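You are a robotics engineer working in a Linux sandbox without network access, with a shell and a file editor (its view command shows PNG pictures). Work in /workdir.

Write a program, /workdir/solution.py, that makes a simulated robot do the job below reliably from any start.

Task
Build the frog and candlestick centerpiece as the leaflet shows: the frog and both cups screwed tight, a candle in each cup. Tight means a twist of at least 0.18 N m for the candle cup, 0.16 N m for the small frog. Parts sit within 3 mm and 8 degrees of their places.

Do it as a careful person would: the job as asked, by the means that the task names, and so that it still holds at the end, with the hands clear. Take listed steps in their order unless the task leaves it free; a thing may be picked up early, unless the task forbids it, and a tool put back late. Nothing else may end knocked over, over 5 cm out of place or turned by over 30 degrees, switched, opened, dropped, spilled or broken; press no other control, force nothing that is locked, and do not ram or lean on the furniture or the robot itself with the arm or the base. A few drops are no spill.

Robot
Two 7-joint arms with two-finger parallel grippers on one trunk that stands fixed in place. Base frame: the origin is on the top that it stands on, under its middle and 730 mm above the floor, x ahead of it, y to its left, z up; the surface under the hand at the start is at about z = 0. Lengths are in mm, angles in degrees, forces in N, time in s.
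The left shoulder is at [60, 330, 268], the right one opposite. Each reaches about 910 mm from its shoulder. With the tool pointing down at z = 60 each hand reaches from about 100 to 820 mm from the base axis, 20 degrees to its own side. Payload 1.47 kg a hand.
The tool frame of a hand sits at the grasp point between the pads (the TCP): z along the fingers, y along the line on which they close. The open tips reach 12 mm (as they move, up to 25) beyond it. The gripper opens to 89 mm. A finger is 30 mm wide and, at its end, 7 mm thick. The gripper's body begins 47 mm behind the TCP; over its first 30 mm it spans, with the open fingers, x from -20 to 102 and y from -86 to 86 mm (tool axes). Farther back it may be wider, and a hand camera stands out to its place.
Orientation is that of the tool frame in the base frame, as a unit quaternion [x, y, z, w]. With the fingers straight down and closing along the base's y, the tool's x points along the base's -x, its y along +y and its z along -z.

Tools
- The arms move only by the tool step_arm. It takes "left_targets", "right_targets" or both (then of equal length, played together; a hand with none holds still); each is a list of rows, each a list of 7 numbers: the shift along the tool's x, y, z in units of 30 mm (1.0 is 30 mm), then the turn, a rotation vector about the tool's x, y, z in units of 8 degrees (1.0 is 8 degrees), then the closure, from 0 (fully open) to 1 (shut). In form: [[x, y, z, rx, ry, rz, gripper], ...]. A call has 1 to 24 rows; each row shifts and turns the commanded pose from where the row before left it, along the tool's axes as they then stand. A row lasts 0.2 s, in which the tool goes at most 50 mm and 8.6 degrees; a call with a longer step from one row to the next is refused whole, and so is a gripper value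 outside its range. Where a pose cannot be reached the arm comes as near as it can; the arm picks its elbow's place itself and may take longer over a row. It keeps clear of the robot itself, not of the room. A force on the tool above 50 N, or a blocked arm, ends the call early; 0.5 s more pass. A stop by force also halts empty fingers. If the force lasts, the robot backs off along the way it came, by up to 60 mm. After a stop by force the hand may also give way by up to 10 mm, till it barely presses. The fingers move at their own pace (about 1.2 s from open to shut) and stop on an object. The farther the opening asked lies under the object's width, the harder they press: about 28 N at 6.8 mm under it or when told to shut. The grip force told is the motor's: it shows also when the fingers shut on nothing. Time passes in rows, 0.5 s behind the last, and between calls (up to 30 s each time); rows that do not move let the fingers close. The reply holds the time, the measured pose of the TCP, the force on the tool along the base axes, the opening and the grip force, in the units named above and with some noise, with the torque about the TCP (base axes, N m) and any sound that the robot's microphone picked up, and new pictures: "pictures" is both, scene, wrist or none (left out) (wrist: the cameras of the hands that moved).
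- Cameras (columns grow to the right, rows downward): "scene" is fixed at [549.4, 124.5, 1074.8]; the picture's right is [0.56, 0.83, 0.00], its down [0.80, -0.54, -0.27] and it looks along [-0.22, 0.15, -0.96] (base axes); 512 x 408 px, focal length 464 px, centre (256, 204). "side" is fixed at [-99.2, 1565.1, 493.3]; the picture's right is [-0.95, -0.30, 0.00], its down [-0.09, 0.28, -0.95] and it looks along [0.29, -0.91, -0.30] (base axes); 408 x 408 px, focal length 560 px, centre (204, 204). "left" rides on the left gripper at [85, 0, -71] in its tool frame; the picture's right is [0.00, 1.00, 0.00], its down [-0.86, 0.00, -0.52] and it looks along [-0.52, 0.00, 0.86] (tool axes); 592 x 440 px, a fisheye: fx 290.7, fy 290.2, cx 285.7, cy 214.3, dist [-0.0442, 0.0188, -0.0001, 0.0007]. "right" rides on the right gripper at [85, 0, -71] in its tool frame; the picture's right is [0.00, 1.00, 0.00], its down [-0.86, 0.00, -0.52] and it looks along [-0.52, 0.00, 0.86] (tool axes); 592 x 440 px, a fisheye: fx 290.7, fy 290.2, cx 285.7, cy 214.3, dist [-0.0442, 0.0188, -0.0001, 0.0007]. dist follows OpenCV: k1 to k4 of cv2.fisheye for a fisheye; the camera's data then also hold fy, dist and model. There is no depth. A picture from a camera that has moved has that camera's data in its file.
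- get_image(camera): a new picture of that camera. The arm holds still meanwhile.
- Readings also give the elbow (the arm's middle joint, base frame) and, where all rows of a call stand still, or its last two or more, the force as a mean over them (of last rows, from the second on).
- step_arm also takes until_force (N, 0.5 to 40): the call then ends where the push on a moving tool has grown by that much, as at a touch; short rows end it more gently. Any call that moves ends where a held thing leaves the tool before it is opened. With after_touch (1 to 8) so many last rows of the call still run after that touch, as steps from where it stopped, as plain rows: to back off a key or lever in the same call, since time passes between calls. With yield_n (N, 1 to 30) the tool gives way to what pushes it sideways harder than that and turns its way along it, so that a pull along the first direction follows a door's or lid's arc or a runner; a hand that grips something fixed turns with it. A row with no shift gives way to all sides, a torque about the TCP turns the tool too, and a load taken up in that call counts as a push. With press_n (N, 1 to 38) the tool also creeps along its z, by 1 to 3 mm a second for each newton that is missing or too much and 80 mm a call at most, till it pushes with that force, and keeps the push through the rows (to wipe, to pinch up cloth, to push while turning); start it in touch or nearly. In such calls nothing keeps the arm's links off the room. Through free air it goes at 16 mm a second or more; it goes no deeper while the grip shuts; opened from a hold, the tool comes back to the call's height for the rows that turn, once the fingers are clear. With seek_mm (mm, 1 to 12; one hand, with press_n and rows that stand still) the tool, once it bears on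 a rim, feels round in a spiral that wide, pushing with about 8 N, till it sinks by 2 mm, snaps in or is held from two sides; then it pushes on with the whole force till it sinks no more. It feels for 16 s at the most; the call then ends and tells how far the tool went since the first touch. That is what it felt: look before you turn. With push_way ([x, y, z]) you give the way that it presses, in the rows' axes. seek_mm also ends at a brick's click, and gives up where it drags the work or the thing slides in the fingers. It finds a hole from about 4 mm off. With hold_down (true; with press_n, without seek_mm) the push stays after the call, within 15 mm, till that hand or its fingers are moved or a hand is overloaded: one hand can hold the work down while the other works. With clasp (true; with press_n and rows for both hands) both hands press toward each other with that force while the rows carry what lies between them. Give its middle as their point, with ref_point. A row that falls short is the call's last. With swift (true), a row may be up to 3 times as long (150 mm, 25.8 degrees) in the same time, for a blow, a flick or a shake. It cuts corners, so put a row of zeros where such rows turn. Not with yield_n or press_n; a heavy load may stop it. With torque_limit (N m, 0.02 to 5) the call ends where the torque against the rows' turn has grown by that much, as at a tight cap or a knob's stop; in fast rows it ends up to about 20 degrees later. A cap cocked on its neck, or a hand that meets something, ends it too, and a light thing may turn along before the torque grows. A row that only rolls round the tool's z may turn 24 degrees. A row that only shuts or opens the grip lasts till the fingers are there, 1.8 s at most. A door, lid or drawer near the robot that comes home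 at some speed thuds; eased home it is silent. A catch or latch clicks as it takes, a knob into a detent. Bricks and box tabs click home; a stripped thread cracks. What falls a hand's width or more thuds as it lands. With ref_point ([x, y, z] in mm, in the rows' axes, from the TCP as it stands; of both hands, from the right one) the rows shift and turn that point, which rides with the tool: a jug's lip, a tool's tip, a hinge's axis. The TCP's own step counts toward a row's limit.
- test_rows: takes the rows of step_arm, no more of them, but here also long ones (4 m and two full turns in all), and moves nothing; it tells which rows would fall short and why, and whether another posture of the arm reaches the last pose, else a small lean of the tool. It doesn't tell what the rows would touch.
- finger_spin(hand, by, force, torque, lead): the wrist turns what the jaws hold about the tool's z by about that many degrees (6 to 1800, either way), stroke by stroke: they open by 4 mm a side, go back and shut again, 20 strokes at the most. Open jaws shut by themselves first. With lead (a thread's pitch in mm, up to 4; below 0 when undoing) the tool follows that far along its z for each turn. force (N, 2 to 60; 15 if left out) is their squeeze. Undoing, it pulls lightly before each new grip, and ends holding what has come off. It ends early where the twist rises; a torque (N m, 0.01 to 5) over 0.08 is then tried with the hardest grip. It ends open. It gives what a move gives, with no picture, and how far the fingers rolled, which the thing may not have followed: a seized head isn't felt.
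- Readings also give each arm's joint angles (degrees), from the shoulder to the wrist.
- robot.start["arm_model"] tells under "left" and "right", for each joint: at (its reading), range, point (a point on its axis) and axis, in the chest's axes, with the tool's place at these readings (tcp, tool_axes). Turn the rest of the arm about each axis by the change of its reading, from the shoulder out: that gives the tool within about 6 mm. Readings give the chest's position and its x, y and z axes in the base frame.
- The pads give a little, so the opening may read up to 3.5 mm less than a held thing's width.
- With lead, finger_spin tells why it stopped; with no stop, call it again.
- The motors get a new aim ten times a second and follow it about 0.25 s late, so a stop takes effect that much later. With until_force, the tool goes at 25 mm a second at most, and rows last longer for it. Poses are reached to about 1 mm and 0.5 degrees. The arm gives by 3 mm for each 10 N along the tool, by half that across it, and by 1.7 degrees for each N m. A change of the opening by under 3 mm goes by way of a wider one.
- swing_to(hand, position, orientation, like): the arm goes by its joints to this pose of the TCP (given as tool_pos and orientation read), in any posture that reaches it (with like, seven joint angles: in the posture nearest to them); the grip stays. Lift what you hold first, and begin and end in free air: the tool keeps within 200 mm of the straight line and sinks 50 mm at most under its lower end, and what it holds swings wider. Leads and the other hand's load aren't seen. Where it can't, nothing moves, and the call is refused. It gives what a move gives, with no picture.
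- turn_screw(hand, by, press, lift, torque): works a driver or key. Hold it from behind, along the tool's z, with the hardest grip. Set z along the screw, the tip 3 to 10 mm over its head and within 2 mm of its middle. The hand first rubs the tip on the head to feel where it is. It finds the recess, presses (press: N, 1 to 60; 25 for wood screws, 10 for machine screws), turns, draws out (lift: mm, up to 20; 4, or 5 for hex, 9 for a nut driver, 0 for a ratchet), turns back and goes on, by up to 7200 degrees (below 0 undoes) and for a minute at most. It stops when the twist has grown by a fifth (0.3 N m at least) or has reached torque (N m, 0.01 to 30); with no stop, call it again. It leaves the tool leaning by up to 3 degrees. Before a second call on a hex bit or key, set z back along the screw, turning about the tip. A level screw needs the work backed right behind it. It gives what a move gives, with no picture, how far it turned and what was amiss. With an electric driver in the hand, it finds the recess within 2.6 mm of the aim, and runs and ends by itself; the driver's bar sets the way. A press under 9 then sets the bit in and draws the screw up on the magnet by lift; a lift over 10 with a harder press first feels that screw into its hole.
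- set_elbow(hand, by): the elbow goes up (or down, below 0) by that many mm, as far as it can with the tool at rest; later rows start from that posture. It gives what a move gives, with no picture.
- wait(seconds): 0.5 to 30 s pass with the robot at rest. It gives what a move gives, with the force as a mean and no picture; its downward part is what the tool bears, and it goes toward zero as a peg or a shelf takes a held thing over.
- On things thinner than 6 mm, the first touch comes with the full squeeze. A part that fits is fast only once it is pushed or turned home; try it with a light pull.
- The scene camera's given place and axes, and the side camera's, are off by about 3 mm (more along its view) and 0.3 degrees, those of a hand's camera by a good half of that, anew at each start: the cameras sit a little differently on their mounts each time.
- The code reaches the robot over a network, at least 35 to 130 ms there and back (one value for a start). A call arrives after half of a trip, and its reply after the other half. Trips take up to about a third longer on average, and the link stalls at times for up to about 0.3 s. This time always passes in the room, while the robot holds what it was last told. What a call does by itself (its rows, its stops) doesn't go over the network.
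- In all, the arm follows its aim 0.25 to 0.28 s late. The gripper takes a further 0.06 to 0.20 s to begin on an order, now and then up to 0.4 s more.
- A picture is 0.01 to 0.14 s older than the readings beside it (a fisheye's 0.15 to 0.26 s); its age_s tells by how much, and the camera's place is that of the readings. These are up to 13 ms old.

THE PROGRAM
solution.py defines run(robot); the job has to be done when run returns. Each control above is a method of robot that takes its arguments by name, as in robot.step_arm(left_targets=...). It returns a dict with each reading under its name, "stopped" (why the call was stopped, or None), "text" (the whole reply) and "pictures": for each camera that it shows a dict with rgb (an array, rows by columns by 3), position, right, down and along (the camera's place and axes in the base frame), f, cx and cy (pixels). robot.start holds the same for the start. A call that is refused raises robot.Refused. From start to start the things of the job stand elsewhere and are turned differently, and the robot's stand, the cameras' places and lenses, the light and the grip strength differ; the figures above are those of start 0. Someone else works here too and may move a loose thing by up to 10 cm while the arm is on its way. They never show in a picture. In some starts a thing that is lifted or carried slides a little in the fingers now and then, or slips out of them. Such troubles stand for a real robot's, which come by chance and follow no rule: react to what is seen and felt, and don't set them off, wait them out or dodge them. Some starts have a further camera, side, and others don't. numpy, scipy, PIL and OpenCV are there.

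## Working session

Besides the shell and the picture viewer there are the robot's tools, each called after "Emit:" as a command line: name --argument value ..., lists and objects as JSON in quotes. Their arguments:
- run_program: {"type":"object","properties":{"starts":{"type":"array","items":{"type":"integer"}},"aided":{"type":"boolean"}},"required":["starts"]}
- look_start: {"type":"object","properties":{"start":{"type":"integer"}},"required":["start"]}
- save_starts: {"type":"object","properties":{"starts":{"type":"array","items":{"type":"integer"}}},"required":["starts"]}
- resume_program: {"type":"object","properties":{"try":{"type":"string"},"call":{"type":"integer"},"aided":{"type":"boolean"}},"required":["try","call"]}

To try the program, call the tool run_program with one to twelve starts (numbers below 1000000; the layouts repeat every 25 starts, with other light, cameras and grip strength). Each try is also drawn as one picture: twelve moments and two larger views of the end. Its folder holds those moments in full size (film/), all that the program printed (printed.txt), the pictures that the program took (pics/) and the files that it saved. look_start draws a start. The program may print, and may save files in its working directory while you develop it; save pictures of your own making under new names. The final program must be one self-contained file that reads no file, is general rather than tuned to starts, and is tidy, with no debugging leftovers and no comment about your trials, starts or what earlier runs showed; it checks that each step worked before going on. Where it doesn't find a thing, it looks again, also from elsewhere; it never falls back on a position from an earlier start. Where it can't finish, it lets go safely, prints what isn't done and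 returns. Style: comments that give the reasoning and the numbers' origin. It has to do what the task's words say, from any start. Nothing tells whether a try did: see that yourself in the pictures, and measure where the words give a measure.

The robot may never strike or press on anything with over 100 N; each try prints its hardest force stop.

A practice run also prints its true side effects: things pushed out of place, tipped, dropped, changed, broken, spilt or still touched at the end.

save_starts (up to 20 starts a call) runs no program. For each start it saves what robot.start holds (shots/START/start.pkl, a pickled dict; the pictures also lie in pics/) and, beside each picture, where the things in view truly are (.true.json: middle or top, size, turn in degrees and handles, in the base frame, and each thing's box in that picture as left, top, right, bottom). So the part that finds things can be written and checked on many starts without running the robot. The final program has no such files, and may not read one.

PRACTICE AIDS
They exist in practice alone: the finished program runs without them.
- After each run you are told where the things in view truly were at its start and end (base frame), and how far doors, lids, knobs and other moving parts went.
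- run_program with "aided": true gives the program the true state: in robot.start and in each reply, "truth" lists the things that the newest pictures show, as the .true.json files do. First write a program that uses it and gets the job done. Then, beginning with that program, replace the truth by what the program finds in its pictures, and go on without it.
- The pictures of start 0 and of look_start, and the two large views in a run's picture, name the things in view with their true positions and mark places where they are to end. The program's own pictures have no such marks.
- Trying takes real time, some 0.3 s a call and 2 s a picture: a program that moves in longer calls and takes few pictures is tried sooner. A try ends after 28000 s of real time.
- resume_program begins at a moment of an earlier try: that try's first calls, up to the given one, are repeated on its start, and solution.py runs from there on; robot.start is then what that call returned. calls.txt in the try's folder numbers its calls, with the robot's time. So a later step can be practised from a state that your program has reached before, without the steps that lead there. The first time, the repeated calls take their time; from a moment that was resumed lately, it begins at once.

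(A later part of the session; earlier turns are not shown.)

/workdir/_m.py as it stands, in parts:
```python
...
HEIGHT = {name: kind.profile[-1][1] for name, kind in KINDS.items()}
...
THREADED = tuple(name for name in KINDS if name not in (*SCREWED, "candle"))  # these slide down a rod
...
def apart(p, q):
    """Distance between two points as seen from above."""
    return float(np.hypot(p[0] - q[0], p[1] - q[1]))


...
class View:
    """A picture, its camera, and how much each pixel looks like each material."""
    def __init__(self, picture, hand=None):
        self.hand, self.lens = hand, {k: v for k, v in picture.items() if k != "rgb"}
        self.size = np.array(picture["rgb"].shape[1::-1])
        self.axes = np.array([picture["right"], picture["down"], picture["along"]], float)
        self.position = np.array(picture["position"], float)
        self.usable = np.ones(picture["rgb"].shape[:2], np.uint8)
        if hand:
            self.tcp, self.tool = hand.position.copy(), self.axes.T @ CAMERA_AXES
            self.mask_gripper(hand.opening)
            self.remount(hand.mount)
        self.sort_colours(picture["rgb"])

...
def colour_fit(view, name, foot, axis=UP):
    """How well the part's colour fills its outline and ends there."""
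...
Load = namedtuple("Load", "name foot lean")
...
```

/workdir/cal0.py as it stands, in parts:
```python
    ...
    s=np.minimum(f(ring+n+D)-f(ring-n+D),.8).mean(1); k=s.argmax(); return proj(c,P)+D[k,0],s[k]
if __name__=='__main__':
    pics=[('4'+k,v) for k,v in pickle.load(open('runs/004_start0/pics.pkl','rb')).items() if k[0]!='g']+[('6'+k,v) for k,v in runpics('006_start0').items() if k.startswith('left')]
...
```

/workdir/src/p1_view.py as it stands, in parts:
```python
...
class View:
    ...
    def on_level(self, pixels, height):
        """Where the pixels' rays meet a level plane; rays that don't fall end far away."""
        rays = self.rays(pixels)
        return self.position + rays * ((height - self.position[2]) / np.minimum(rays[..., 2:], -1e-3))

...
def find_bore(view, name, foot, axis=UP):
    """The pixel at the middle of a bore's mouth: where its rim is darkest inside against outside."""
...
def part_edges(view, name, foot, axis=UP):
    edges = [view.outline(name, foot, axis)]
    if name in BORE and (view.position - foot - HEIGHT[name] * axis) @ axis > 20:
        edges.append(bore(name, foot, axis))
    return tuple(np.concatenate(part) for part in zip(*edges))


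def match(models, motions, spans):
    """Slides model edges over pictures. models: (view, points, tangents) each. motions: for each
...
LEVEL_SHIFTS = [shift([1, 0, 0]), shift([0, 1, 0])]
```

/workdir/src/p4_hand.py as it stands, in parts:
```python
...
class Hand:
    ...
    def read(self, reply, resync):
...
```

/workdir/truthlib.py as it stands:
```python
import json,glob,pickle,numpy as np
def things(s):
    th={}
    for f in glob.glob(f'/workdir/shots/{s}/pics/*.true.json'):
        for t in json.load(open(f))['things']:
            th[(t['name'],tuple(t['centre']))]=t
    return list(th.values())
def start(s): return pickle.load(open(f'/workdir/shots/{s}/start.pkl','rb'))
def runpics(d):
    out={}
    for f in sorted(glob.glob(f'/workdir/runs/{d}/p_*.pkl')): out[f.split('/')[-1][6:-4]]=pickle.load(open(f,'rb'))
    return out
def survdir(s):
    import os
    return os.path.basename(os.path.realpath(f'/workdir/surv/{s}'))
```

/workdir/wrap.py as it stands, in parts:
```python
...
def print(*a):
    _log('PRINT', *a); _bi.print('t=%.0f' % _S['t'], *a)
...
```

```bash
cd /workdir && grep -E "do_step|measure_load|sits|refit|feel|first touch|screw|fing|PRINT|set_down|thud|sound|crack" runs/020_start0/log.txt | cut -c1-215 | sed -e 's/Base//g' | sed -n 1,175p
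```

```text
  54   71.2   = refit ([344. 384.] 93.00) [8] 8 -> (([345.1 380.9] 90.98), 0.77)
  54   71.2 >> do_step finial foot middle
  76  128.9   = measure_load left[finial foot [-0.   0.  22.7] 0.0] pic26 -> ([-1.   0.  -2.3], 0.70)
  76  128.9   = refit ([345.1 380.9] 90.98) (pic26) 6 -> (([345.6 379.2] 90.98), 0.51)
  82  134.9   = measure_load left[finial foot [-0.   0.  22.7] 0.0] pic27 -> ([ 0.1 -1.  -2.5], 0.66)
  82  134.9   = refit ([345.6 379.2] 90.98) (pic27) 3 -> (([344.4 380.3] 91.02), 0.64)
  83  136.5 >> feel left[finial foot [-0.   0.  22.7] 0.0] 5
  84  145.3     l step n=3 press_n=5 seek_mm=5 push_way=3 [344.5 380.   82.9] F [2.3 0.3 2.8] op 55.5 27.4 q [-6  3] ['the left tool went since the first touch: [-0.6, 0.3, -67.6]']
  87  148.9   = refit ([345.6 379.2] 90.98) (pic28) 5 -> (([345.9 379.3] 90.84), 0.50)
  87  148.9   = sits pic28 finial foot middle -> (12, 0.84)
  88  150.4 >> do_step tapered stem middle
 108  170.8   = measure_load left[tapered stem [ 0.9 -0.  37.9] 0.0] pic31 -> ([-2.5  3.   3.7], 0.69)
 108  170.8   = refit ([345.9 379.3] 90.84) (pic31) 6 -> (([345.9 379.3] 90.84), 0.49)
 114  176.8   = measure_load left[tapered stem [ 0.9 -0.  37.9] 0.0] pic32 -> ([-1.7  2.1  3.3], 0.75)
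 114  176.8   = refit ([345.9 379.3] 90.84) (pic32) 3 -> (([345.9 379.3] 90.84), 0.48)
 119  186.6   = refit ([345.9 379.3] 90.84) (pic33) 5 -> (([345.9 379.3] 90.84), 0.49)
 119  186.6   = sits pic33 tapered stem middle -> (39, 0.33)
 120  188.0 >> do_step finial collar middle
 138  208.7   = measure_load left[finial collar [-3.   0.  25.6] 0.0] pic36 -> ([-0.6  0.9  2. ], 0.57)
 138  208.7   = refit ([345.9 379.3] 90.84) (pic36) 6 -> (([345.3 379. ] 91.08), 0.49)
 143  214.8   = measure_load left[finial collar [-3.   0.  25.6] 0.0] pic37 -> ([-1.7  5.  -8.7], 0.60)
 143  214.8   = refit ([345.3 379. ] 91.08) (pic37) 3 -> (([344.5 379. ] 91.04), 0.52)
 144  216.3 >> feel left[finial collar [-3.   0.  25.6] 0.0] 5
 145  226.8     l step n=3 press_n=5 seek_mm=5 push_way=3 [345.  380.   86.4] F [-0.4  0.2  3.5] op 35.0 28.4 q [-5  2] ['the left tool went since the first touch: [-3.5, 0.5, -68.5]']
 148  230.8   = refit ([345.3 379. ] 91.08) (pic38) 5 -> (([345.9 379.6] 90.84), 0.50)
 148  230.8   = sits pic38 finial collar middle -> (6, 0.57)
 149  232.1 >> do_step finial ball middle
 169  257.2   = measure_load left[finial ball [-0.2 -0.  32.4] 0.0] pic41 -> ([ 0.4 -0.3  1.3], 0.62)
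 169  257.2   = refit ([345.9 379.6] 90.84) (pic41) 6 -> (([345.9 379.6] 90.84), 0.48)
 173  261.6   = measure_load left[finial ball [-0.2 -0.  32.4] 0.0] pic42 -> ([ 0.6 -0.5  0.9], 0.64)
 173  261.6   = refit ([345.9 379.6] 90.84) (pic42) 3 -> (([345.6 379. ] 90.92), 0.49)
 174  263.0 >> feel left[finial ball [-0.2 -0.  32.4] 0.0] 5
 175  271.3     l step n=3 press_n=5 seek_mm=5 push_way=3 [345.  380.7 103.2] F [0.5 0.3 0.2] op 54.9 27.4 q [-5  2] ['the left tool went since the first touch: [-1.7, 0.3, -57.7]', 'stopped in row 3 (left hand): it
 178  274.7   = refit ([345.9 379.6] 90.84) (pic43) 5 -> (([341.8 379.4] 90.99), 0.49)
 178  274.7   = sits pic43 finial ball middle -> (-6, 0.60)
 179  276.1 >> do_step frog middle
 199  301.3   = measure_load left[frog [-0.4 -0.  24.3] 0.0] pic46 -> ([ 3.8 -5.  10.8], 0.50)
 199  301.3   = refit ([341.8 379.4] 90.99) (pic46) 6 -> (([345. 380.] 90.99), 0.77)
 205  307.3   = measure_load left[frog [-0.4 -0.  24.3] 0.0] pic47 -> ([ 3.9 -5.2  7.4], 0.58)
 205  307.3   = refit ([345. 380.] 90.99) (pic47) 3 -> (([345.2 380.3] 91.12), 0.73)
 206  308.9 >> feel left[frog [-0.4 -0.  24.3] 0.0] 5
 207  314.9     l step n=3 press_n=5 seek_mm=5 push_way=3 [345.7 378.6 148.3] F [-0.5  0.9  0.3] op 44.3 26.9 q [12 96] ['the left tool went since the first touch: [-1.4, -2.9, -3.0]', 'stopped in row 3 (left hand):
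 207  314.9 >> screw left[frog [-0.4 -0.  24.3] 0.0]
 210  387.8     l fing by=1800 force=15 torque=0.3 lead=0.9 [345.2 377.2 142.1] F [ 0.4 -0.9  0. ] op 63.7 0.2 q [ -50 -175] ['fingers rolled: 900.0', 'strokes: 6']
 211  443.8     l fing by=1800 force=15 torque=0.3 lead=0.9 [342.7 377.6 140.4] F [0.4 0.5 0.1] op 60.5 0.1 q [-10  -1] ['fingers rolled: 316.0', 'strokes: 4', 'stopped: the twist at the wrist rose to the torque ask
 214  447.1   = refit ([345. 380.] 90.99) (pic48) 5 -> (([339.7 377.5] 87.28), 0.24)
 214  447.1   = sits pic48 frog middle -> (-3.00, 0.44)
 215  450.8 >> do_step round foot tall
 235  476.9   = measure_load left[round foot [ 0. -0. 24.] 0.0] pic51 -> ([ 0.  -0.6 -2.9], 0.59)
 235  476.9   = refit ([339.7 377.5] 87.28) (pic51) 6 -> (([342.6 377.3] 83.25), 0.59)
 239  481.4   = measure_load left[round foot [ 0. -0. 24.] 0.0] pic52 -> ([ 0.4 -1.2 -2.8], 0.60)
 239  481.4   = refit ([342.6 377.3] 83.25) (pic52) 3 -> (([341.7 377.4] 83.29), 0.64)
 244  490.2   = refit ([342.6 377.3] 83.25) (pic53) 5 -> (([342.2 377.3] 83.36), 0.59)
 244  490.2   = sits pic53 round foot tall -> (6.00, 0.89)
 245  491.6 >> do_step ball bead tall
 265  517.3   = measure_load left[ball bead [-0.5  0.  27.1] 0.0] pic56 -> ([-0.6  0.4 -0.3], 0.73)
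 265  517.3   = refit ([342.2 377.3] 83.36) (pic56) 6 -> (([342.2 377.3] 83.36), 0.56)
 271  523.4   = measure_load left[ball bead [-0.5  0.  27.1] 0.0] pic57 -> ([-0.6  0.5  0.4], 0.72)
 271  523.4   = refit ([342.2 377.3] 83.36) (pic57) 3 -> (([341.7 377.4] 83.31), 0.59)
 276  532.4   = refit ([342.2 377.3] 83.36) (pic58) 5 -> (([342.2 377.3] 83.36), 0.58)
 276  532.4   = sits pic58 ball bead tall -> (-6.00, 0.80)
 277  533.7 >> do_step vase spindle tall
 297  557.5   = measure_load left[vase spindle [-0.4  0.  29.2] 0.0] pic61 -> ([-3.6  1.5 -2.2], 0.55)
 297  557.5   = refit ([342.2 377.3] 83.36) (pic61) 6 -> (([342.2 377.3] 83.36), 0.60)
 301  562.0   = measure_load left[vase spindle [-0.4  0.  29.2] 0.0] pic62 -> ([-4.   1.7 -2.3], 0.61)
 301  562.0   = refit ([342.2 377.3] 83.36) (pic62) 3 -> (([341.7 377.4] 83.31), 0.60)
 302  563.8 >> feel left[vase spindle [-0.4  0.  29.2] 0.0] 5
 303  572.2     l step n=3 press_n=5 seek_mm=5 push_way=3 [355.3 482.1 133. ] F [-1.  -0.1  1. ] op 34.4 27.8 q [-12   4] ['the left tool went since the first touch: [0.8, 0.3, -73.7]']
 306  576.0   = refit ([342.2 377.3] 83.36) (pic63) 5 -> (([342.2 377.3] 83.36), 0.59)
 306  576.0   = sits pic63 vase spindle tall -> (0.00, 0.64)
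 307  577.3 >> do_step spacer ring tall
 327  599.9   = measure_load left[spacer ring [-0.2 -0.  25.9] 0.0] pic66 -> ([-2.5  1.9  2.8], 0.76)
 327  599.9   = refit ([342.2 377.3] 83.36) (pic66) 6 -> (([342.2 377.3] 83.36), 0.62)
 333  605.9   = measure_load left[spacer ring [-0.2 -0.  25.9] 0.0] pic67 -> ([-2.5  1.7  2.5], 0.77)
 333  605.9   = refit ([342.2 377.3] 83.36) (pic67) 3 -> (([341.7 377.3] 83.36), 0.60)
 334  607.5 >> feel left[spacer ring [-0.2 -0.  25.9] 0.0] 5
 335  616.9     l step n=3 press_n=5 seek_mm=5 push_way=3 [356.  482.8 147.2] F [ 0.5 -0.2  1.1] op 33.7 27.9 q [-12   5] ['the left tool went since the first touch: [2.7, 0.7, -58.6]', 'stopped in row 3 (left hand)
 338  620.3   = refit ([342.2 377.3] 83.36) (pic68) 5 -> (([342.2 377.3] 83.36), 0.59)
 338  620.3   = sits pic68 spacer ring tall -> (-3.00, 0.85)
 339  621.5 >> do_step spool spindle tall
 358  641.6   = measure_load left[spool spindle [ 0.6 -0.  26.2] 0.0] pic71 -> ([-3.5  3.4  1.9], 0.85)
 358  641.6   = refit ([342.2 377.3] 83.36) (pic71) 6 -> (([342.2 377.3] 83.36), 0.58)
 364  647.6   = measure_load left[spool spindle [ 0.6 -0.  26.2] 0.0] pic72 -> ([-3.5  3.4  2. ], 0.82)
 364  647.6   = refit ([342.2 377.3] 83.36) (pic72) 3 -> (([341.8 377.4] 83.44), 0.60)
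 365  649.4 >> feel left[spool spindle [ 0.6 -0.  26.2] 0.0] 5
 366  658.2     l step n=3 press_n=5 seek_mm=5 push_way=3 [355.4 481.6 156.5] F [0.5 0.5 0.2] op 29.4 27.7 q [-12   5] ['the left tool went since the first touch: [2.3, -0.1, -49.0]', 'stopped in row 3 (left hand): 
 369  661.6   = refit ([342.2 377.3] 83.36) (pic73) 5 -> (([342.2 377.3] 83.36), 0.57)
 369  661.6   = sits pic73 spool spindle tall -> (-6.00, 0.85)
 370  662.8 >> do_step drip pan tall
 390  687.5   = measure_load left[drip pan [-1.1  0.  23.7] 0.0] pic76 -> ([ 0.8 -0.4  0.3], 0.66)
 390  687.5   = refit ([342.2 377.3] 83.36) (pic76) 6 -> (([342.2 377.3] 83.36), 0.58)
 396  693.6   = measure_load left[drip pan [-1.1  0.  23.7] 0.0] pic77 -> ([ 1.  -0.6  0.3], 0.67)
 396  693.6   = refit ([342.2 377.3] 83.36) (pic77) 3 -> (([341.7 377.4] 83.36), 0.65)
 401  700.3   = refit ([342.2 377.3] 83.36) (pic78) 5 -> (([341.7 377.3] 83.41), 0.60)
 401  700.3   = sits pic78 drip pan tall -> (0.00, 0.80)
 402  701.4 >> do_step round foot short
 422  723.9   = measure_load left[round foot [-0.9 -0.  24.4] 0.0] pic81 -> ([-0.6 -0.2 -3.2], 0.76)
 422  723.9   = refit ([341.7 377.3] 83.41) (pic81) 6 -> (([341.2 378.4] 83.45), 0.56)
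 427  729.1   = measure_load left[round foot [-0.9 -0.  24.4] 0.0] pic82 -> ([-0.4 -0.4 -3.2], 0.76)
 427  729.1   = refit ([341.2 378.4] 83.45) (pic82) 3 -> (([340.7 378.4] 83.53), 0.63)
 428  730.9 >> feel left[round foot [-0.9 -0.  24.4] 0.0] 5
 429  739.5     l step n=3 press_n=5 seek_mm=5 push_way=3 [332.2 272.9  97. ] F [ 1.2 -0.4  0.5] op 48.8 28.0 q [  5 -21] ['the left tool went since the first touch: [1.8, -0.6, -66.7]']
 432  743.1   = refit ([341.2 378.4] 83.45) (pic83) 5 -> (([341.2 378.4] 83.45), 0.57)
 432  743.1   = sits pic83 round foot short -> (0, 0.77)
 433  744.8 >> do_step vase spindle short
 451  769.6   = measure_load left[vase spindle [-0.3 -0.  28.3] 0.0] pic86 -> ([-3.   1.9  0.5], 0.58)
 451  769.6   = refit ([341.2 378.4] 83.45) (pic86) 6 -> (([341.2 378.4] 83.45), 0.54)
 457  775.6   = measure_load left[vase spindle [-0.3 -0.  28.3] 0.0] pic87 -> ([-3.7  2.8  1.3], 0.50)
 457  775.6   = refit ([341.2 378.4] 83.45) (pic87) 3 -> (([340.8 378.1] 83.57), 0.57)
 462  784.7   = refit ([341.2 378.4] 83.45) (pic88) 5 -> (([341.2 378.4] 83.45), 0.54)
 462  784.7   = sits pic88 vase spindle short -> (30, 0.44)
 463  786.0 >> do_step ball bead short
 483  808.5   = measure_load left[ball bead [-0.7  0.  27.9] 0.0] pic91 -> ([-1.1  0.7  0.4], 0.74)
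 483  808.5   = refit ([341.2 378.4] 83.45) (pic91) 6 -> (([341.5 378.8] 83.36), 0.54)
 488  813.7   = measure_load left[ball bead [-0.7  0.  27.9] 0.0] pic92 -> ([-1.3  0.7  0.1], 0.78)
 488  813.7   = refit ([341.5 378.8] 83.36) (pic92) 3 -> (([340.9 378.5] 83.44), 0.55)
 493  821.9   = refit ([341.5 378.8] 83.36) (pic93) 5 -> (([341.5 378.8] 83.36), 0.55)
 493  821.9   = sits pic93 ball bead short -> (-6, 0.77)
 494  823.0 >> do_step drip pan short
 514  848.0   = measure_load left[drip pan [10.1  0.  24.5] 10.0] pic96 -> ([-0.1 -0.2 -0.4], 0.68)
 514  848.0   = refit ([341.5 378.8] 83.36) (pic96) 6 -> (([340.3 378.9] 83.45), 0.54)
 520  854.0   = measure_load left[drip pan [10.1  0.  24.5] 10.0] pic97 -> ([-1.   0.9 -1.4], 0.67)
 520  854.0   = refit ([340.3 378.9] 83.45) (pic97) 3 -> (([339.4 379. ] 83.49), 0.51)
 521  855.6 >> feel left[drip pan [10.1  0.  24.5] 10.0] 5
 522  861.5     l step n=3 press_n=5 seek_mm=5 push_way=3 [326.7 274.3 146.7] F [0.1 0.2 1.2] op 49.5 27.7 q [ 8 -4] ['the left tool went since the first touch: [3.7, -1.2, -19.5]', 'stopped in row 3 (left hand): it
 525  864.4   = refit ([340.3 378.9] 83.45) (pic98) 5 -> (([340.3 378.9] 83.45), 0.55)
 525  864.4   = sits pic98 drip pan short -> (-3.00, 0.78)
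 526  865.7 >> do_step candle cup tall
 546  889.8   = measure_load left[candle cup [-0.5  0.  31.2] 0.0] pic101 -> ([-1.5  1.6  4.1], 0.66)
 546  889.8   = refit ([340.3 378.9] 83.45) (pic101) 6 -> (([345.7 376.9] 83.50), 0.53)
 552  895.8   = measure_load left[candle cup [-0.5  0.  31.2] 0.0] pic102 -> ([-0.1  0.3 -2. ], 0.55)
 552  895.8   = refit ([345.7 376.9] 83.50) (pic102) 3 -> (([345.7 376.9] 83.50), 0.56)
 553  897.6 >> feel left[candle cup [-0.5  0.  31.2] 0.0] 5
 554  903.1     l step n=3 press_n=5 seek_mm=5 push_way=3 [356.8 480.9 205.7] F [0.4 0.4 0.9] op 31.3 27.6 q [ 5 98] ['the left tool went since the first touch: [-0.6, -0.4, -3.2]', 'stopped in row 3 (left hand): it
 554  903.1 >> screw left[candle cup [-0.5  0.  31.2] 0.0]
 557  974.0     l fing by=1800 force=15 torque=0.3 lead=0.9 [354.  481.8 202.4] F [-0.1 -0.7  0. ] op 46.0 0.0 q [ -55 -176] ['fingers rolled: 990.0', 'strokes: 7']
 558 1009.7     l fing by=1800 force=15 torque=0.3 lead=0.9 [354.4 481.3 202.4] F [ 0.5 -0.4  0.4] op 46.9 0.1 q [-28 -51] ['fingers rolled: 258.0', 'strokes: 4', 'stopped: the twist at the wrist rose to the torque 
 561 1012.3   = refit ([345.7 376.9] 83.50) (pic103) 5 -> (([340.4 376.8] 83.78), 0.48)
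 561 1012.3   = sits pic103 candle cup tall -> (-3.00, 0.58)
 562 1017.3 >> do_step candle cup short
 577 1042.0 >> set_down left[candle cup [ 9.2 -0.  32.4] 15.0] short
 607 1075.8   = measure_load left[candle cup [-1.2 -0.  30.8] 0.0] pic108 -> ([-1.1  1.   2.2], 0.69)
 607 1075.8   = refit ([340.4 376.8] 83.78) (pic108) 6 -> (([341.9 370.7] 84.06), 0.44)
 611 1080.2   = measure_load left[candle cup [-1.2 -0.  30.8] 0.0] pic109 -> ([-1.6  1.9  6.7], 0.62)
 611 1080.2   = refit ([341.9 370.7] 84.06) (pic109) 3 -> (([341.8 369.1] 83.86), 0.40)
 612 1081.8 >> feel left[candle cup [-1.2 -0.  30.8] 0.0] 5
 613 1090.5     l step n=3 press_n=5 seek_mm=5 push_way=3 [330.6 272.  166.7] F [1.2 0.4 0.2] op 31.0 27.7 q [32 80] ['the left tool went since the first touch: [-0.9, 5.0, -4.6]', 'stopped in row 3 (left hand): it 
 613 1090.5 >> screw left[candle cup [-1.2 -0.  30.8] 0.0]
 616 1161.1     l fing by=1800 force=15 torque=0.3 lead=0.9 [330.3 273.1 163.2] F [-0.6  0.8 -1.1] op 45.9 0.1 q [ -50 -176] ['fingers rolled: 990.0', 'strokes: 7']
 617 1197.5     l fing by=1800 force=15 torque=0.3 lead=0.9 [329.1 272.7 162.4] F [0.  0.2 0.2] op 46.6 0.1 q [-19 -54] ['fingers rolled: 258.0', 'strokes: 4', 'stopped: the twist at the wrist rose to the torque ask
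 620 1200.2   = refit ([341.9 370.7] 84.06) (pic110) 5 -> (([339.5 372.9] 83.46), 0.51)
 620 1200.2   = sits pic110 candle cup short -> (6.00, 0.48)
 621 1205.2 >> do_step candle short
 641 1229.5   = measure_load left[candle [-1.6  0.  65.2] 0.0] pic113 -> ([ 5.2 -2.4 -5.1], 0.72)
 641 1229.5   = refit ([339.5 372.9] 83.46) (pic113) 6 -> (([338.6 378.6] 83.29), 0.54)
 647 1235.6   = measure_load left[candle [-1.6  0.  65.2] 0.0] pic114 -> ([ 3.7 -1.  -2.8], 0.68)
 647 1235.6   = refit ([338.6 378.6] 83.29) (pic114) 3 -> (([338.6 378.6] 83.29), 0.52)
 648 1237.5 >> feel left[candle [-1.6  0.  65.2] 0.0] 5
 649 1253.8     l step n=3 press_n=5 seek_mm=5 push_way=3 [325.9 273.9 209.9] F [-1.9  0.4  2.9] op 21.7 27.7 q [ 4 -2] ['the left tool went since the first touch: [-2.6, 0.9, 0.0]', 'stopped in row 3 (left hand): i
 652 1257.0   = refit ([338.6 378.6] 83.29) (pic115) 5 -> (([336.6 379.5] 82.43), 0.52)
 652 1257.0   = sits pic115 candle short -> (-3.00, 0.77)
 653 1258.1 >> do_step candle tall
 671 1282.3   = measure_load left[candle [-1.1  0.  65.6] 0.0] pic118 -> ([ 5.3 -3.3 -5.7], 0.58)
 671 1282.3   = refit ([336.6 379.5] 82.43) (pic118) 6 -> (([336.9 378.1] 82.67), 0.55)
 677 1288.4   = measure_load left[candle [-1.1  0.  65.6] 0.0] pic119 -> ([ 5.1 -3.  -4.7], 0.60)
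 677 1288.4   = refit ([336.9 378.1] 82.67) (pic119) 3 -> (([336.9 378. ] 82.40), 0.59)
 678 1290.2 >> feel left[candle [-1.1  0.  65.6] 0.0] 5
 679 1295.8     l step n=3 press_n=5 seek_mm=5 push_way=3 [353.1 482.  249.4] F [-0.3  0.   0.3] op 21.7 27.7 q [-11   6] ['the left tool went since the first touch: [1.7, 0.7, -20.8]', 'stopped in row 3 (left hand)
 682 1299.0   = refit ([336.9 378.1] 82.67) (pic120) 5 -> (([336.9 378.1] 82.67), 0.57)
 682 1299.0   = sits pic120 candle tall -> (-6.00, 0.80)
 685 1303.5 PRINT done
```

```bash
cd /workdir && cat > vlib.py <<'E'
import pickle, cv2, numpy as np, glob, types, re
import dev
from dev import *
import _m as M
def raw(run, n):
    d = pickle.load(open('/workdir/runs/%s/v_%03d.pkl' % (run, n), 'rb')); d['rgb'] = cv2.imdecode(d.pop('png'), 1); return d
def load(run, n, mount=None):
    d = raw(run, n); h = None
    if 'cam' in d:
        h = types.SimpleNamespace(position=d['tcp'], opening=d['opening'], mount=d['mount'] if mount is None else mount, side=d['cam'], load=d['load'] and M.Load(*d['load']))
    v = M.View({k: x for k, x in d.items() if k in ('rgb','position','right','down','along','f','fy','cx','cy','dist','model')}, h); v.d = d; v.rgb = d['rgb']; v.n = n
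    return v
def count(run): return len(glob.glob('/workdir/runs/%s/v_*.pkl' % run))
def dots(im, px, col=(255,0,0), s=1):
    for p in px*s + (s-1)/2: cv2.circle(im, (int(round(p[0]*16)), int(round(p[1]*16))), 16, col, -1, cv2.LINE_AA, 4)
def sheet(ims, path, cols=3):
    h=max(i.shape[0] for i in ims); w=max(i.shape[1] for i in ims); rows=(len(ims)+cols-1)//cols
    out=np.zeros((rows*h, cols*w,3),np.uint8)
    for k,i in enumerate(ims): out[k//cols*h:k//cols*h+i.shape[0], k%cols*w:k%cols*w+i.shape[1]]=i
    cv2.imwrite(path, out[...,::-1])
def lab(im, t):
    im=im.copy(); cv2.putText(im,t,(4,16),0,0.5,(255,255,0),1,cv2.LINE_AA); return im
if __name__=='__main__':
    import sys
    run=sys.argv[1]; ns=[int(a) for a in sys.argv[2:]]
    sheet([lab(raw(run,n)['rgb'],'%s %d t=%.0f'%(run,n,raw(run,n)['t'])) for n in ns],'/workdir/view/s.png',2 if len(ns)<5 else 3)
E
cat dev.py | head -20; grep -n -B12 -A3 "PRINT finial foot" runs/020_start1/log.txt | cut -c1-250 | head -40; grep -n -m1 -B14 "PRINT candle" runs/020_start1/log.txt | cut -c1-250
```

```text
import glob,pickle,json,numpy as np,cv2,types
from truthlib import *; from mont import *
src=''.join(open(f).read() for f in sorted(glob.glob('/workdir/src/p*.py')))
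open('/workdir/_m.py','w').write(src)
from _m import *
class FH:
    def __init__(s,side): s.side=side; s.mount=np.zeros(6)
def views(d,sel=lambda n:True):
    H={'left':FH('left'),'right':FH('right')}; out={}
    for n,c in runpics(d).items():
        if not sel(n): continue
        h=None
        if 'dist' in c:
            h=H[c.get('cam') or ('right' if n.startswith('right') else 'left')]; h.position=c['tcp']; h.opening=c['opening']
        v=View(c,h); v.rgb=c['rgb']; v.name=n; out[n]=v
    views.hands=list(H.values())
    return out
COL={'green':(0,255,0),'blue':(0,80,255),'brass':(255,220,0),'brown':(255,0,0),'white':(255,255,255),'grey':(90,0,140),'wood':(70,70,70)}
def classes(v):
    P=np.stack([v.colour(k)*(0.9 if k=='grey' else 1) for k in COL],-1); im=np.array(list(COL.values()),np.uint8)[P.argmax(-1)]; im[P.max(-1)<.5]=0
40-  57  106.4     r step n=17 [ 437.7 -217.   269.6] F [-0.6 -0.5 -0.1] op 69.9 0.1 q [12 -3] 
41-  58  108.3     r step n=7 [ 438.1 -216.5   78. ] F [-0.2 -0.2  0.1] op 69.9 0.0 q [13  1] 
42-  58  108.3   = approach [54] -> Way(15.0 right goal [ 439.7 -217.3   23.1] yaw 17 lean 0)
43-  59  108.3   = locate pic24 Part(finial foot [ 439.7 -217.3] 0.83) 10 -> [ 439.1 -217.3    0. ]
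44-  60  111.0     r step n=2 until_force=3 [ 436.7 -217.    27.9] F [-0.2 -0.1  0. ] op 69.9 0.0 q [12  4] 
45-  61  111.8     r step n=1 until_force=6 [ 439.1 -218.    24.9] F [-0.7  0.6  0.7] op 69.9 0.1 q [12  3] 
46-  62  112.5     r step n=1 until_force=6 [ 439.1 -216.5   23.6] F [-0.4 -0.1 -0.4] op 69.9 0.1 q [12  4] 
47-  63  113.3     r step n=1 until_force=6 [ 439.4 -217.4   23.5] F [0.4 0.7 0. ] op 69.9 0.1 q [12  3] 
48-  64  114.0     r step n=1 until_force=6 [ 438.4 -218.    22.2] F [-0.1  0.4  0.3] op 69.9 0.2 q [12  3] 
49-  65  114.0   = locate pic25 Part(finial foot [ 439.1 -217.3] 0.83) 6 -> None
50-  66  115.3     r step n=3 [ 439.3 -217.1   77.7] F [-0.7  0.9 -0.6] op 69.9 0.1 q [13  1] 
51-  67  116.8     r step n=5 [ 438.4 -217.6  269.7] F [ 0.2 -0.2 -0.4] op 69.9 0.1 q [12 -2] 
52:  67  116.8 PRINT finial foot: the fingers did not get round the finial foot; trying again
53-  67  116.8 >> pick finial foot middle
54-  69  117.9     r step n=1 [ 438.6 -217.5  270.1] F [0.  0.3 0. ] op 69.9 0.0 q [12 -2] 
55-  70  118.7     r step n=1 [ 438.6 -217.6  270.1] F [-0.2  0.  -0.4] op 69.9 0.1 q [12 -2] 
56-  71  120.6     r step n=7 [ 438.  -216.7   79.6] F [-1.   0.4 -0.8] op 69.9 0.1 q [13  1] 
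57-  71  120.6   = approach [54] -> Way(15.0 right goal [ 439.1 -217.3   23.1] yaw 17 lean 0)
58-  72  120.6   = locate pic26 Part(finial foot [ 439.1 -217.3] 0.83) 10 -> None
59-  73  122.3     r step n=5 [ 439.  -217.2  269.4] F [-0.4 -0.1  0.3] op 69.9 0.0 q [11 -2] 
60-  73  122.3   = unclaimed (pic26) finial foot 0.55 -> Part(finial foot [ 419.6 -123.9] 0.82)
61:  73  122.3 PRINT finial foot: the finial foot is not where it was; trying again
62-  73  122.3 >> pick finial foot middle
63-  75  123.3     r step n=1 [ 438.3 -217.1  269.8] F [-0.2  0.   0.6] op 69.9 0.0 q [11 -2] 
64-  76  124.5     r step n=3 [ 419.6 -123.9  270.2] F [ 0.1  0.7 -0.4] op 69.9 0.0 q [18 -3] 
810- 675 1272.0 >> pick candle tall
811- 677 1273.7     r step n=1 [320.4 -25.7 312.2] F [ 0.2 -0.7  0.3] op 35.6 0.0 q [-2  0] 
812- 678 1275.3     r step n=5 [ 264.9 -206.4  329. ] F [ 0.4 -0.7 -0.5] op 35.6 0.1 q [-8  0] 
813- 679 1277.2     r step n=7 [ 183.  -253.8  139. ] F [-0.3  1.2 -0.2] op 35.6 0.0 q [-9  1] 
814- 679 1277.2   = approach [235] -> Way(8.6 right goal [ 158.3 -275.7   68.9] yaw 39 lean 25)
815- 680 1277.2   = locate pic119 Part(candle [ 156.4 -277.2] 0.84) 10 -> [ 156.4 -277.2    0. ]
816- 681 1280.9     r step n=2 until_force=3 [ 160.2 -274.    73. ] F [ 0.3  0.8 -0.5] op 35.6 0.2 q [-10   1] 
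817- 682 1281.6     r step n=1 until_force=6 [ 158.6 -274.9   70.1] F [ 0.1 -0.5 -0.2] op 35.6 0.1 q [-10   1] 
818- 683 1282.4     r step n=1 until_force=6 [ 158.7 -274.9   69.2] F [ 1.8 -0.1 -0.5] op 35.6 0.0 q [-10   1] 
819- 684 1283.2     r step n=1 until_force=6 [ 157.6 -276.1   69.2] F [-0.7 -0.6  1.1] op 35.6 0.1 q [-10   1] 
820- 685 1283.9     r step n=1 until_force=6 [ 158.4 -275.5   69.1] F [-0.3  0.1 -1.1] op 35.6 0.0 q [-10   1] 
821- 686 1283.9   = locate pic120 Part(candle [ 156.4 -277.2] 0.84) 6 -> None
822- 687 1285.8     r step n=5 [ 185.1 -254.1  141.5] F [0.1 0.  0.1] op 35.6 0.0 q [-9  1] 
823- 688 1287.4     r step n=5 [ 265.3 -205.9  331.5] F [ 0.7 -0.6  0. ] op 35.6 0.0 q [-8  0] 
824: 688 1287.4 PRINT candle: the fingers did not get round the candle; trying again
```

```bash
cd /workdir && python3 vlib.py 020_start1 24 25 119 120
```

```text
(no output)
```

View /workdir/view/s.png

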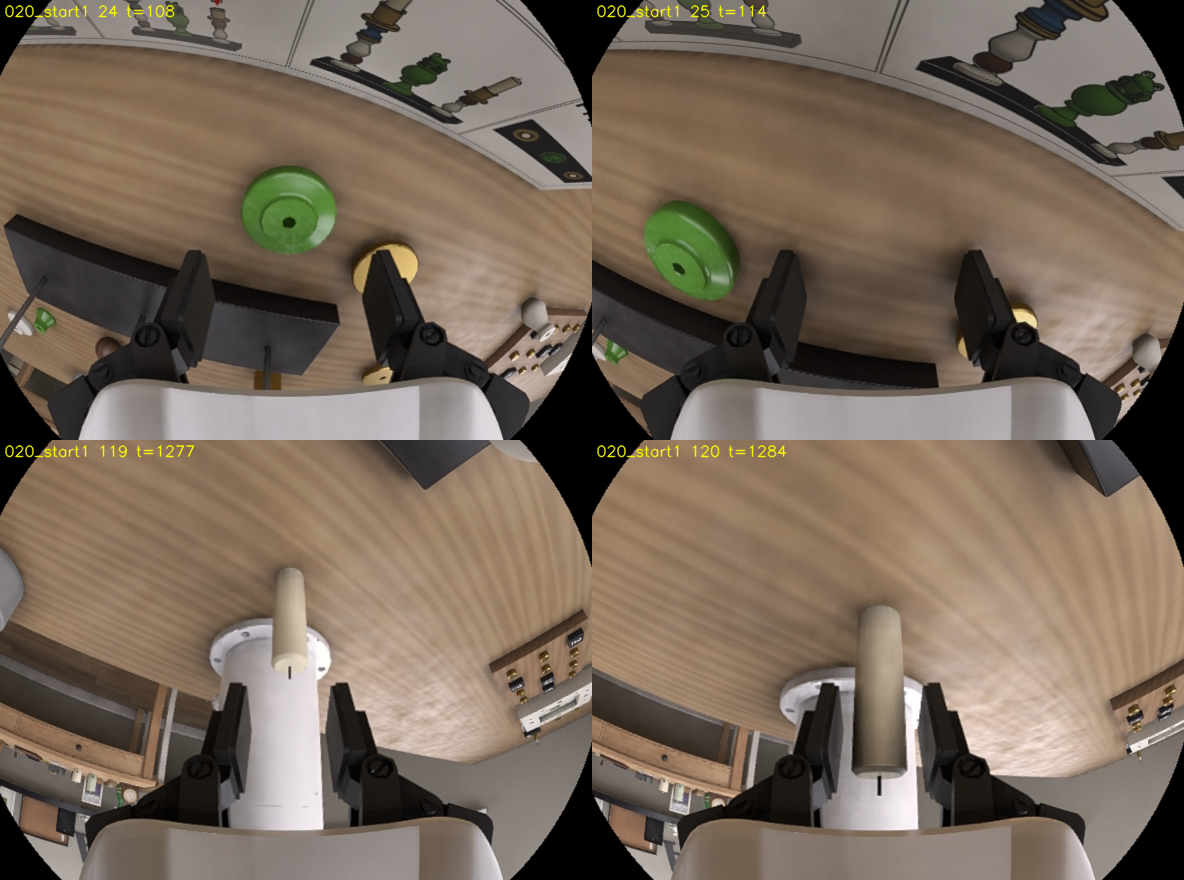

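```bash
cd /workdir && python3 vlib.py 020_start0 31 33 46 48 88 101 108 113 115
```

```text
(no output)
```

View /workdir/view/s.png

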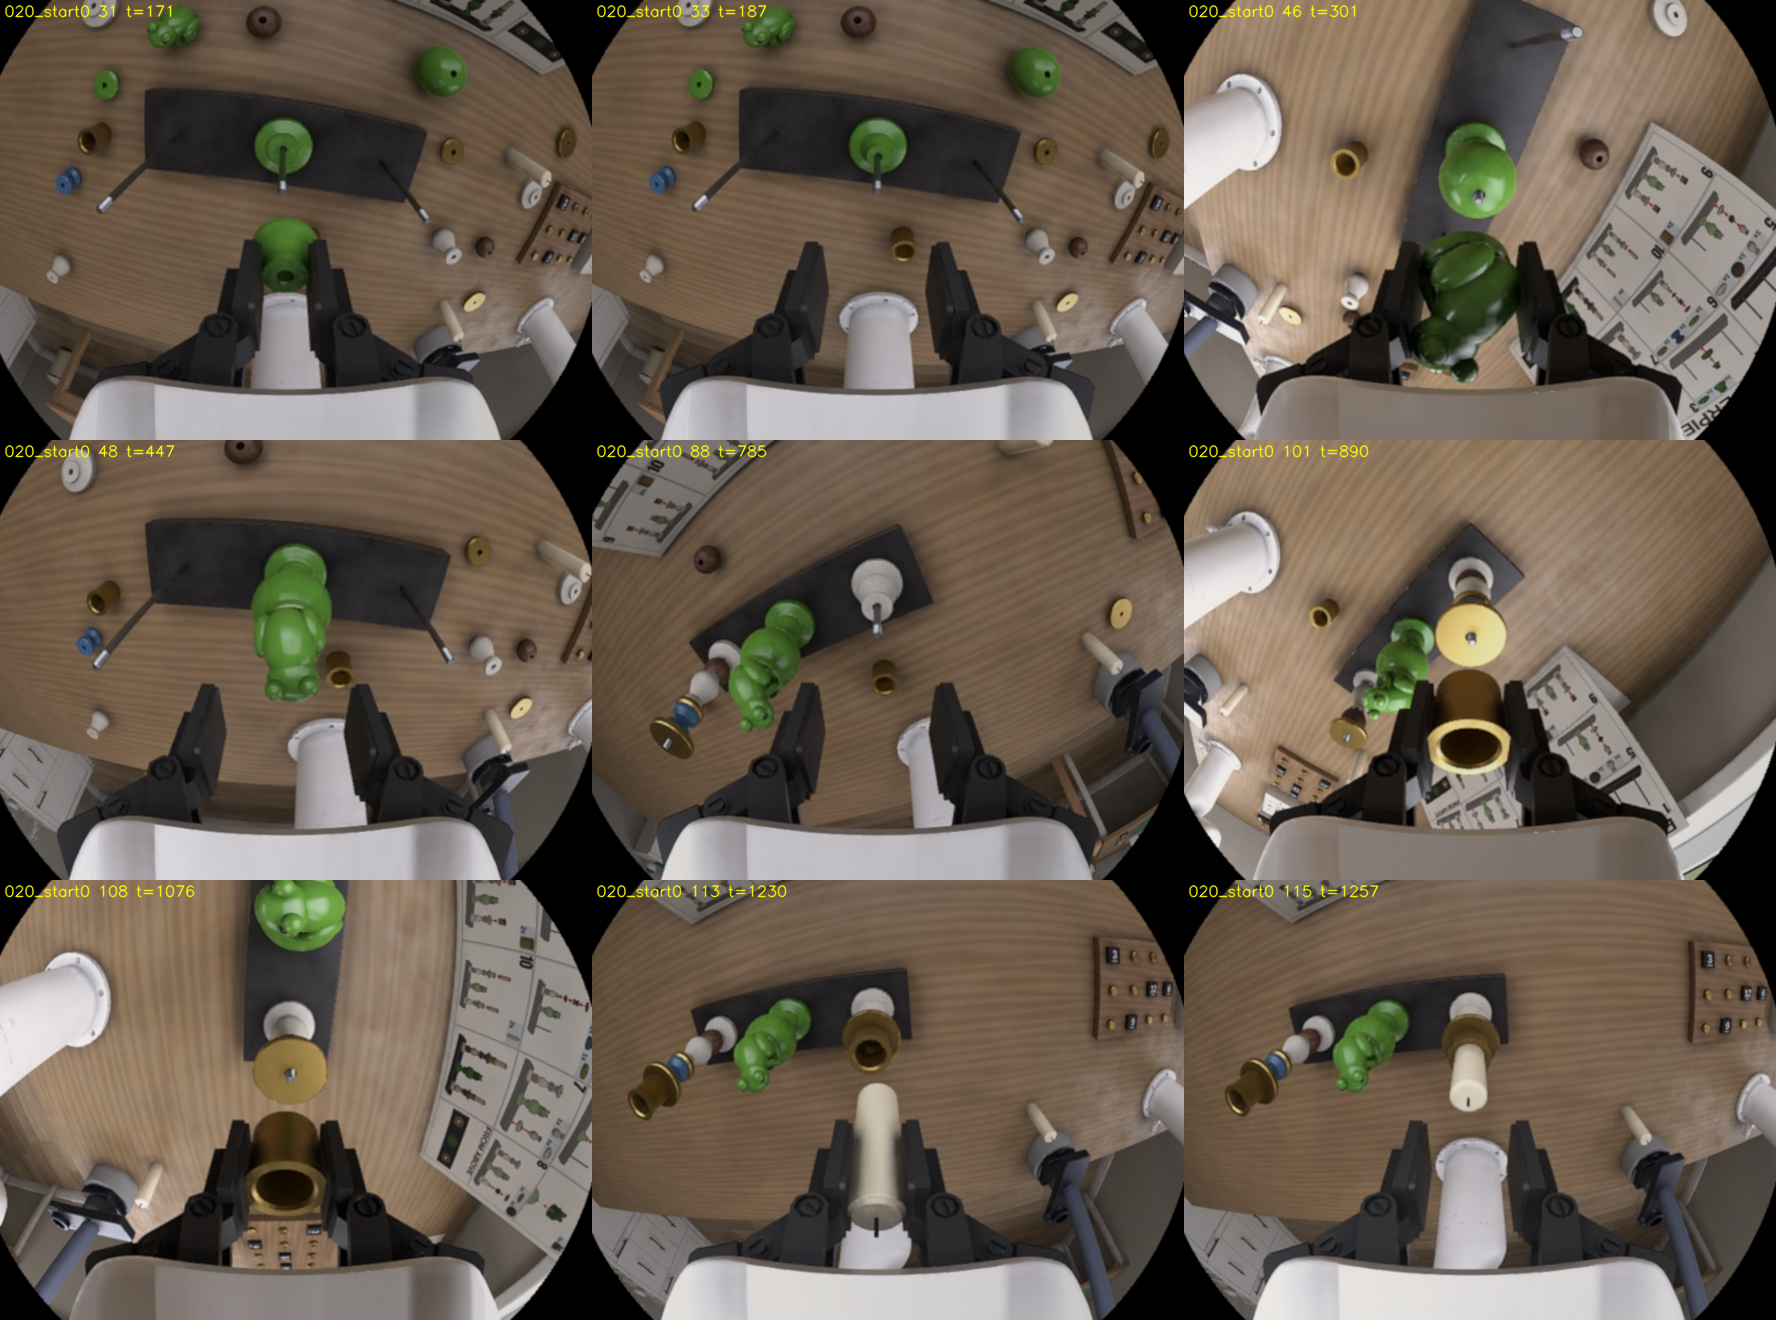

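```bash
cd /workdir && cat truthlib.py; cat > t_close.py <<'E'
from vlib import *
import sys
for run in sys.argv[1:]:
    s=int(run.split('start')[1])%25
    T=things(s)
    L=open('runs/%s/log.txt'%run).read()
    for m in re.finditer(r'locate pic(\d+) Part\((.*?) \[\s*(\S+)\s+(\S+?)\s*\] .*?\) (\d+) -> (.*)',L):
        n,name,x,y,span,res=m.groups(); v=load(run,int(n)); foot=np.array([float(x),float(y),0])
        step,sh=match([(v,*part_edges(v,name,foot))],LEVEL_SHIFTS,[6,6]); f=foot+[*step,0]
        t=min(T,key=lambda t:apart(t['middle'],foot))['middle']
        px=find_bore(v,name,f) if name in THREADED else None
        b=None if px is None else (v.on_level(px,HEIGHT[name])-t)[:2]@v.tool[:2,:2]
        print(run[-2:],n,span,'%-14s'%name,'share %.2f col %.2f'%(sh[0],colour_fit(v,name,f)),'edge err',np.round((f-t)[:2]@v.tool[:2,:2],1) if apart(t,f)<20 else '-','bore',None if b is None else np.round(b,1))
E
python3 t_close.py 020_start0 020_start1 | head -90
```

```text
import json,glob,pickle,numpy as np
def things(s):
    th={}
    for f in glob.glob(f'/workdir/shots/{s}/pics/*.true.json'):
        for t in json.load(open(f))['things']:
            th[(t['name'],tuple(t['centre']))]=t
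    return list(th.values())
def start(s): return pickle.load(open(f'/workdir/shots/{s}/start.pkl','rb'))
def runpics(d):
    out={}
    for f in sorted(glob.glob(f'/workdir/runs/{d}/p_*.pkl')): out[f.split('/')[-1][6:-4]]=pickle.load(open(f,'rb'))
    return out
def survdir(s):
    import os
    return os.path.basename(os.path.realpath(f'/workdir/surv/{s}'))Traceback (most recent call last):
  File "/workdir/t_close.py", line 10, in <module>
    t=min(T,key=lambda t:apart(t['middle'],foot))['middle']
      ~~~^^^^^^^^^^^^^^^^^^^^^^^^^^^^^^^^^^^^^^^^
  File "/workdir/t_close.py", line 10, in <lambda>
    t=min(T,key=lambda t:apart(t['middle'],foot))['middle']
                               ~^^^^^^^^^^
KeyError: 'middle'
```

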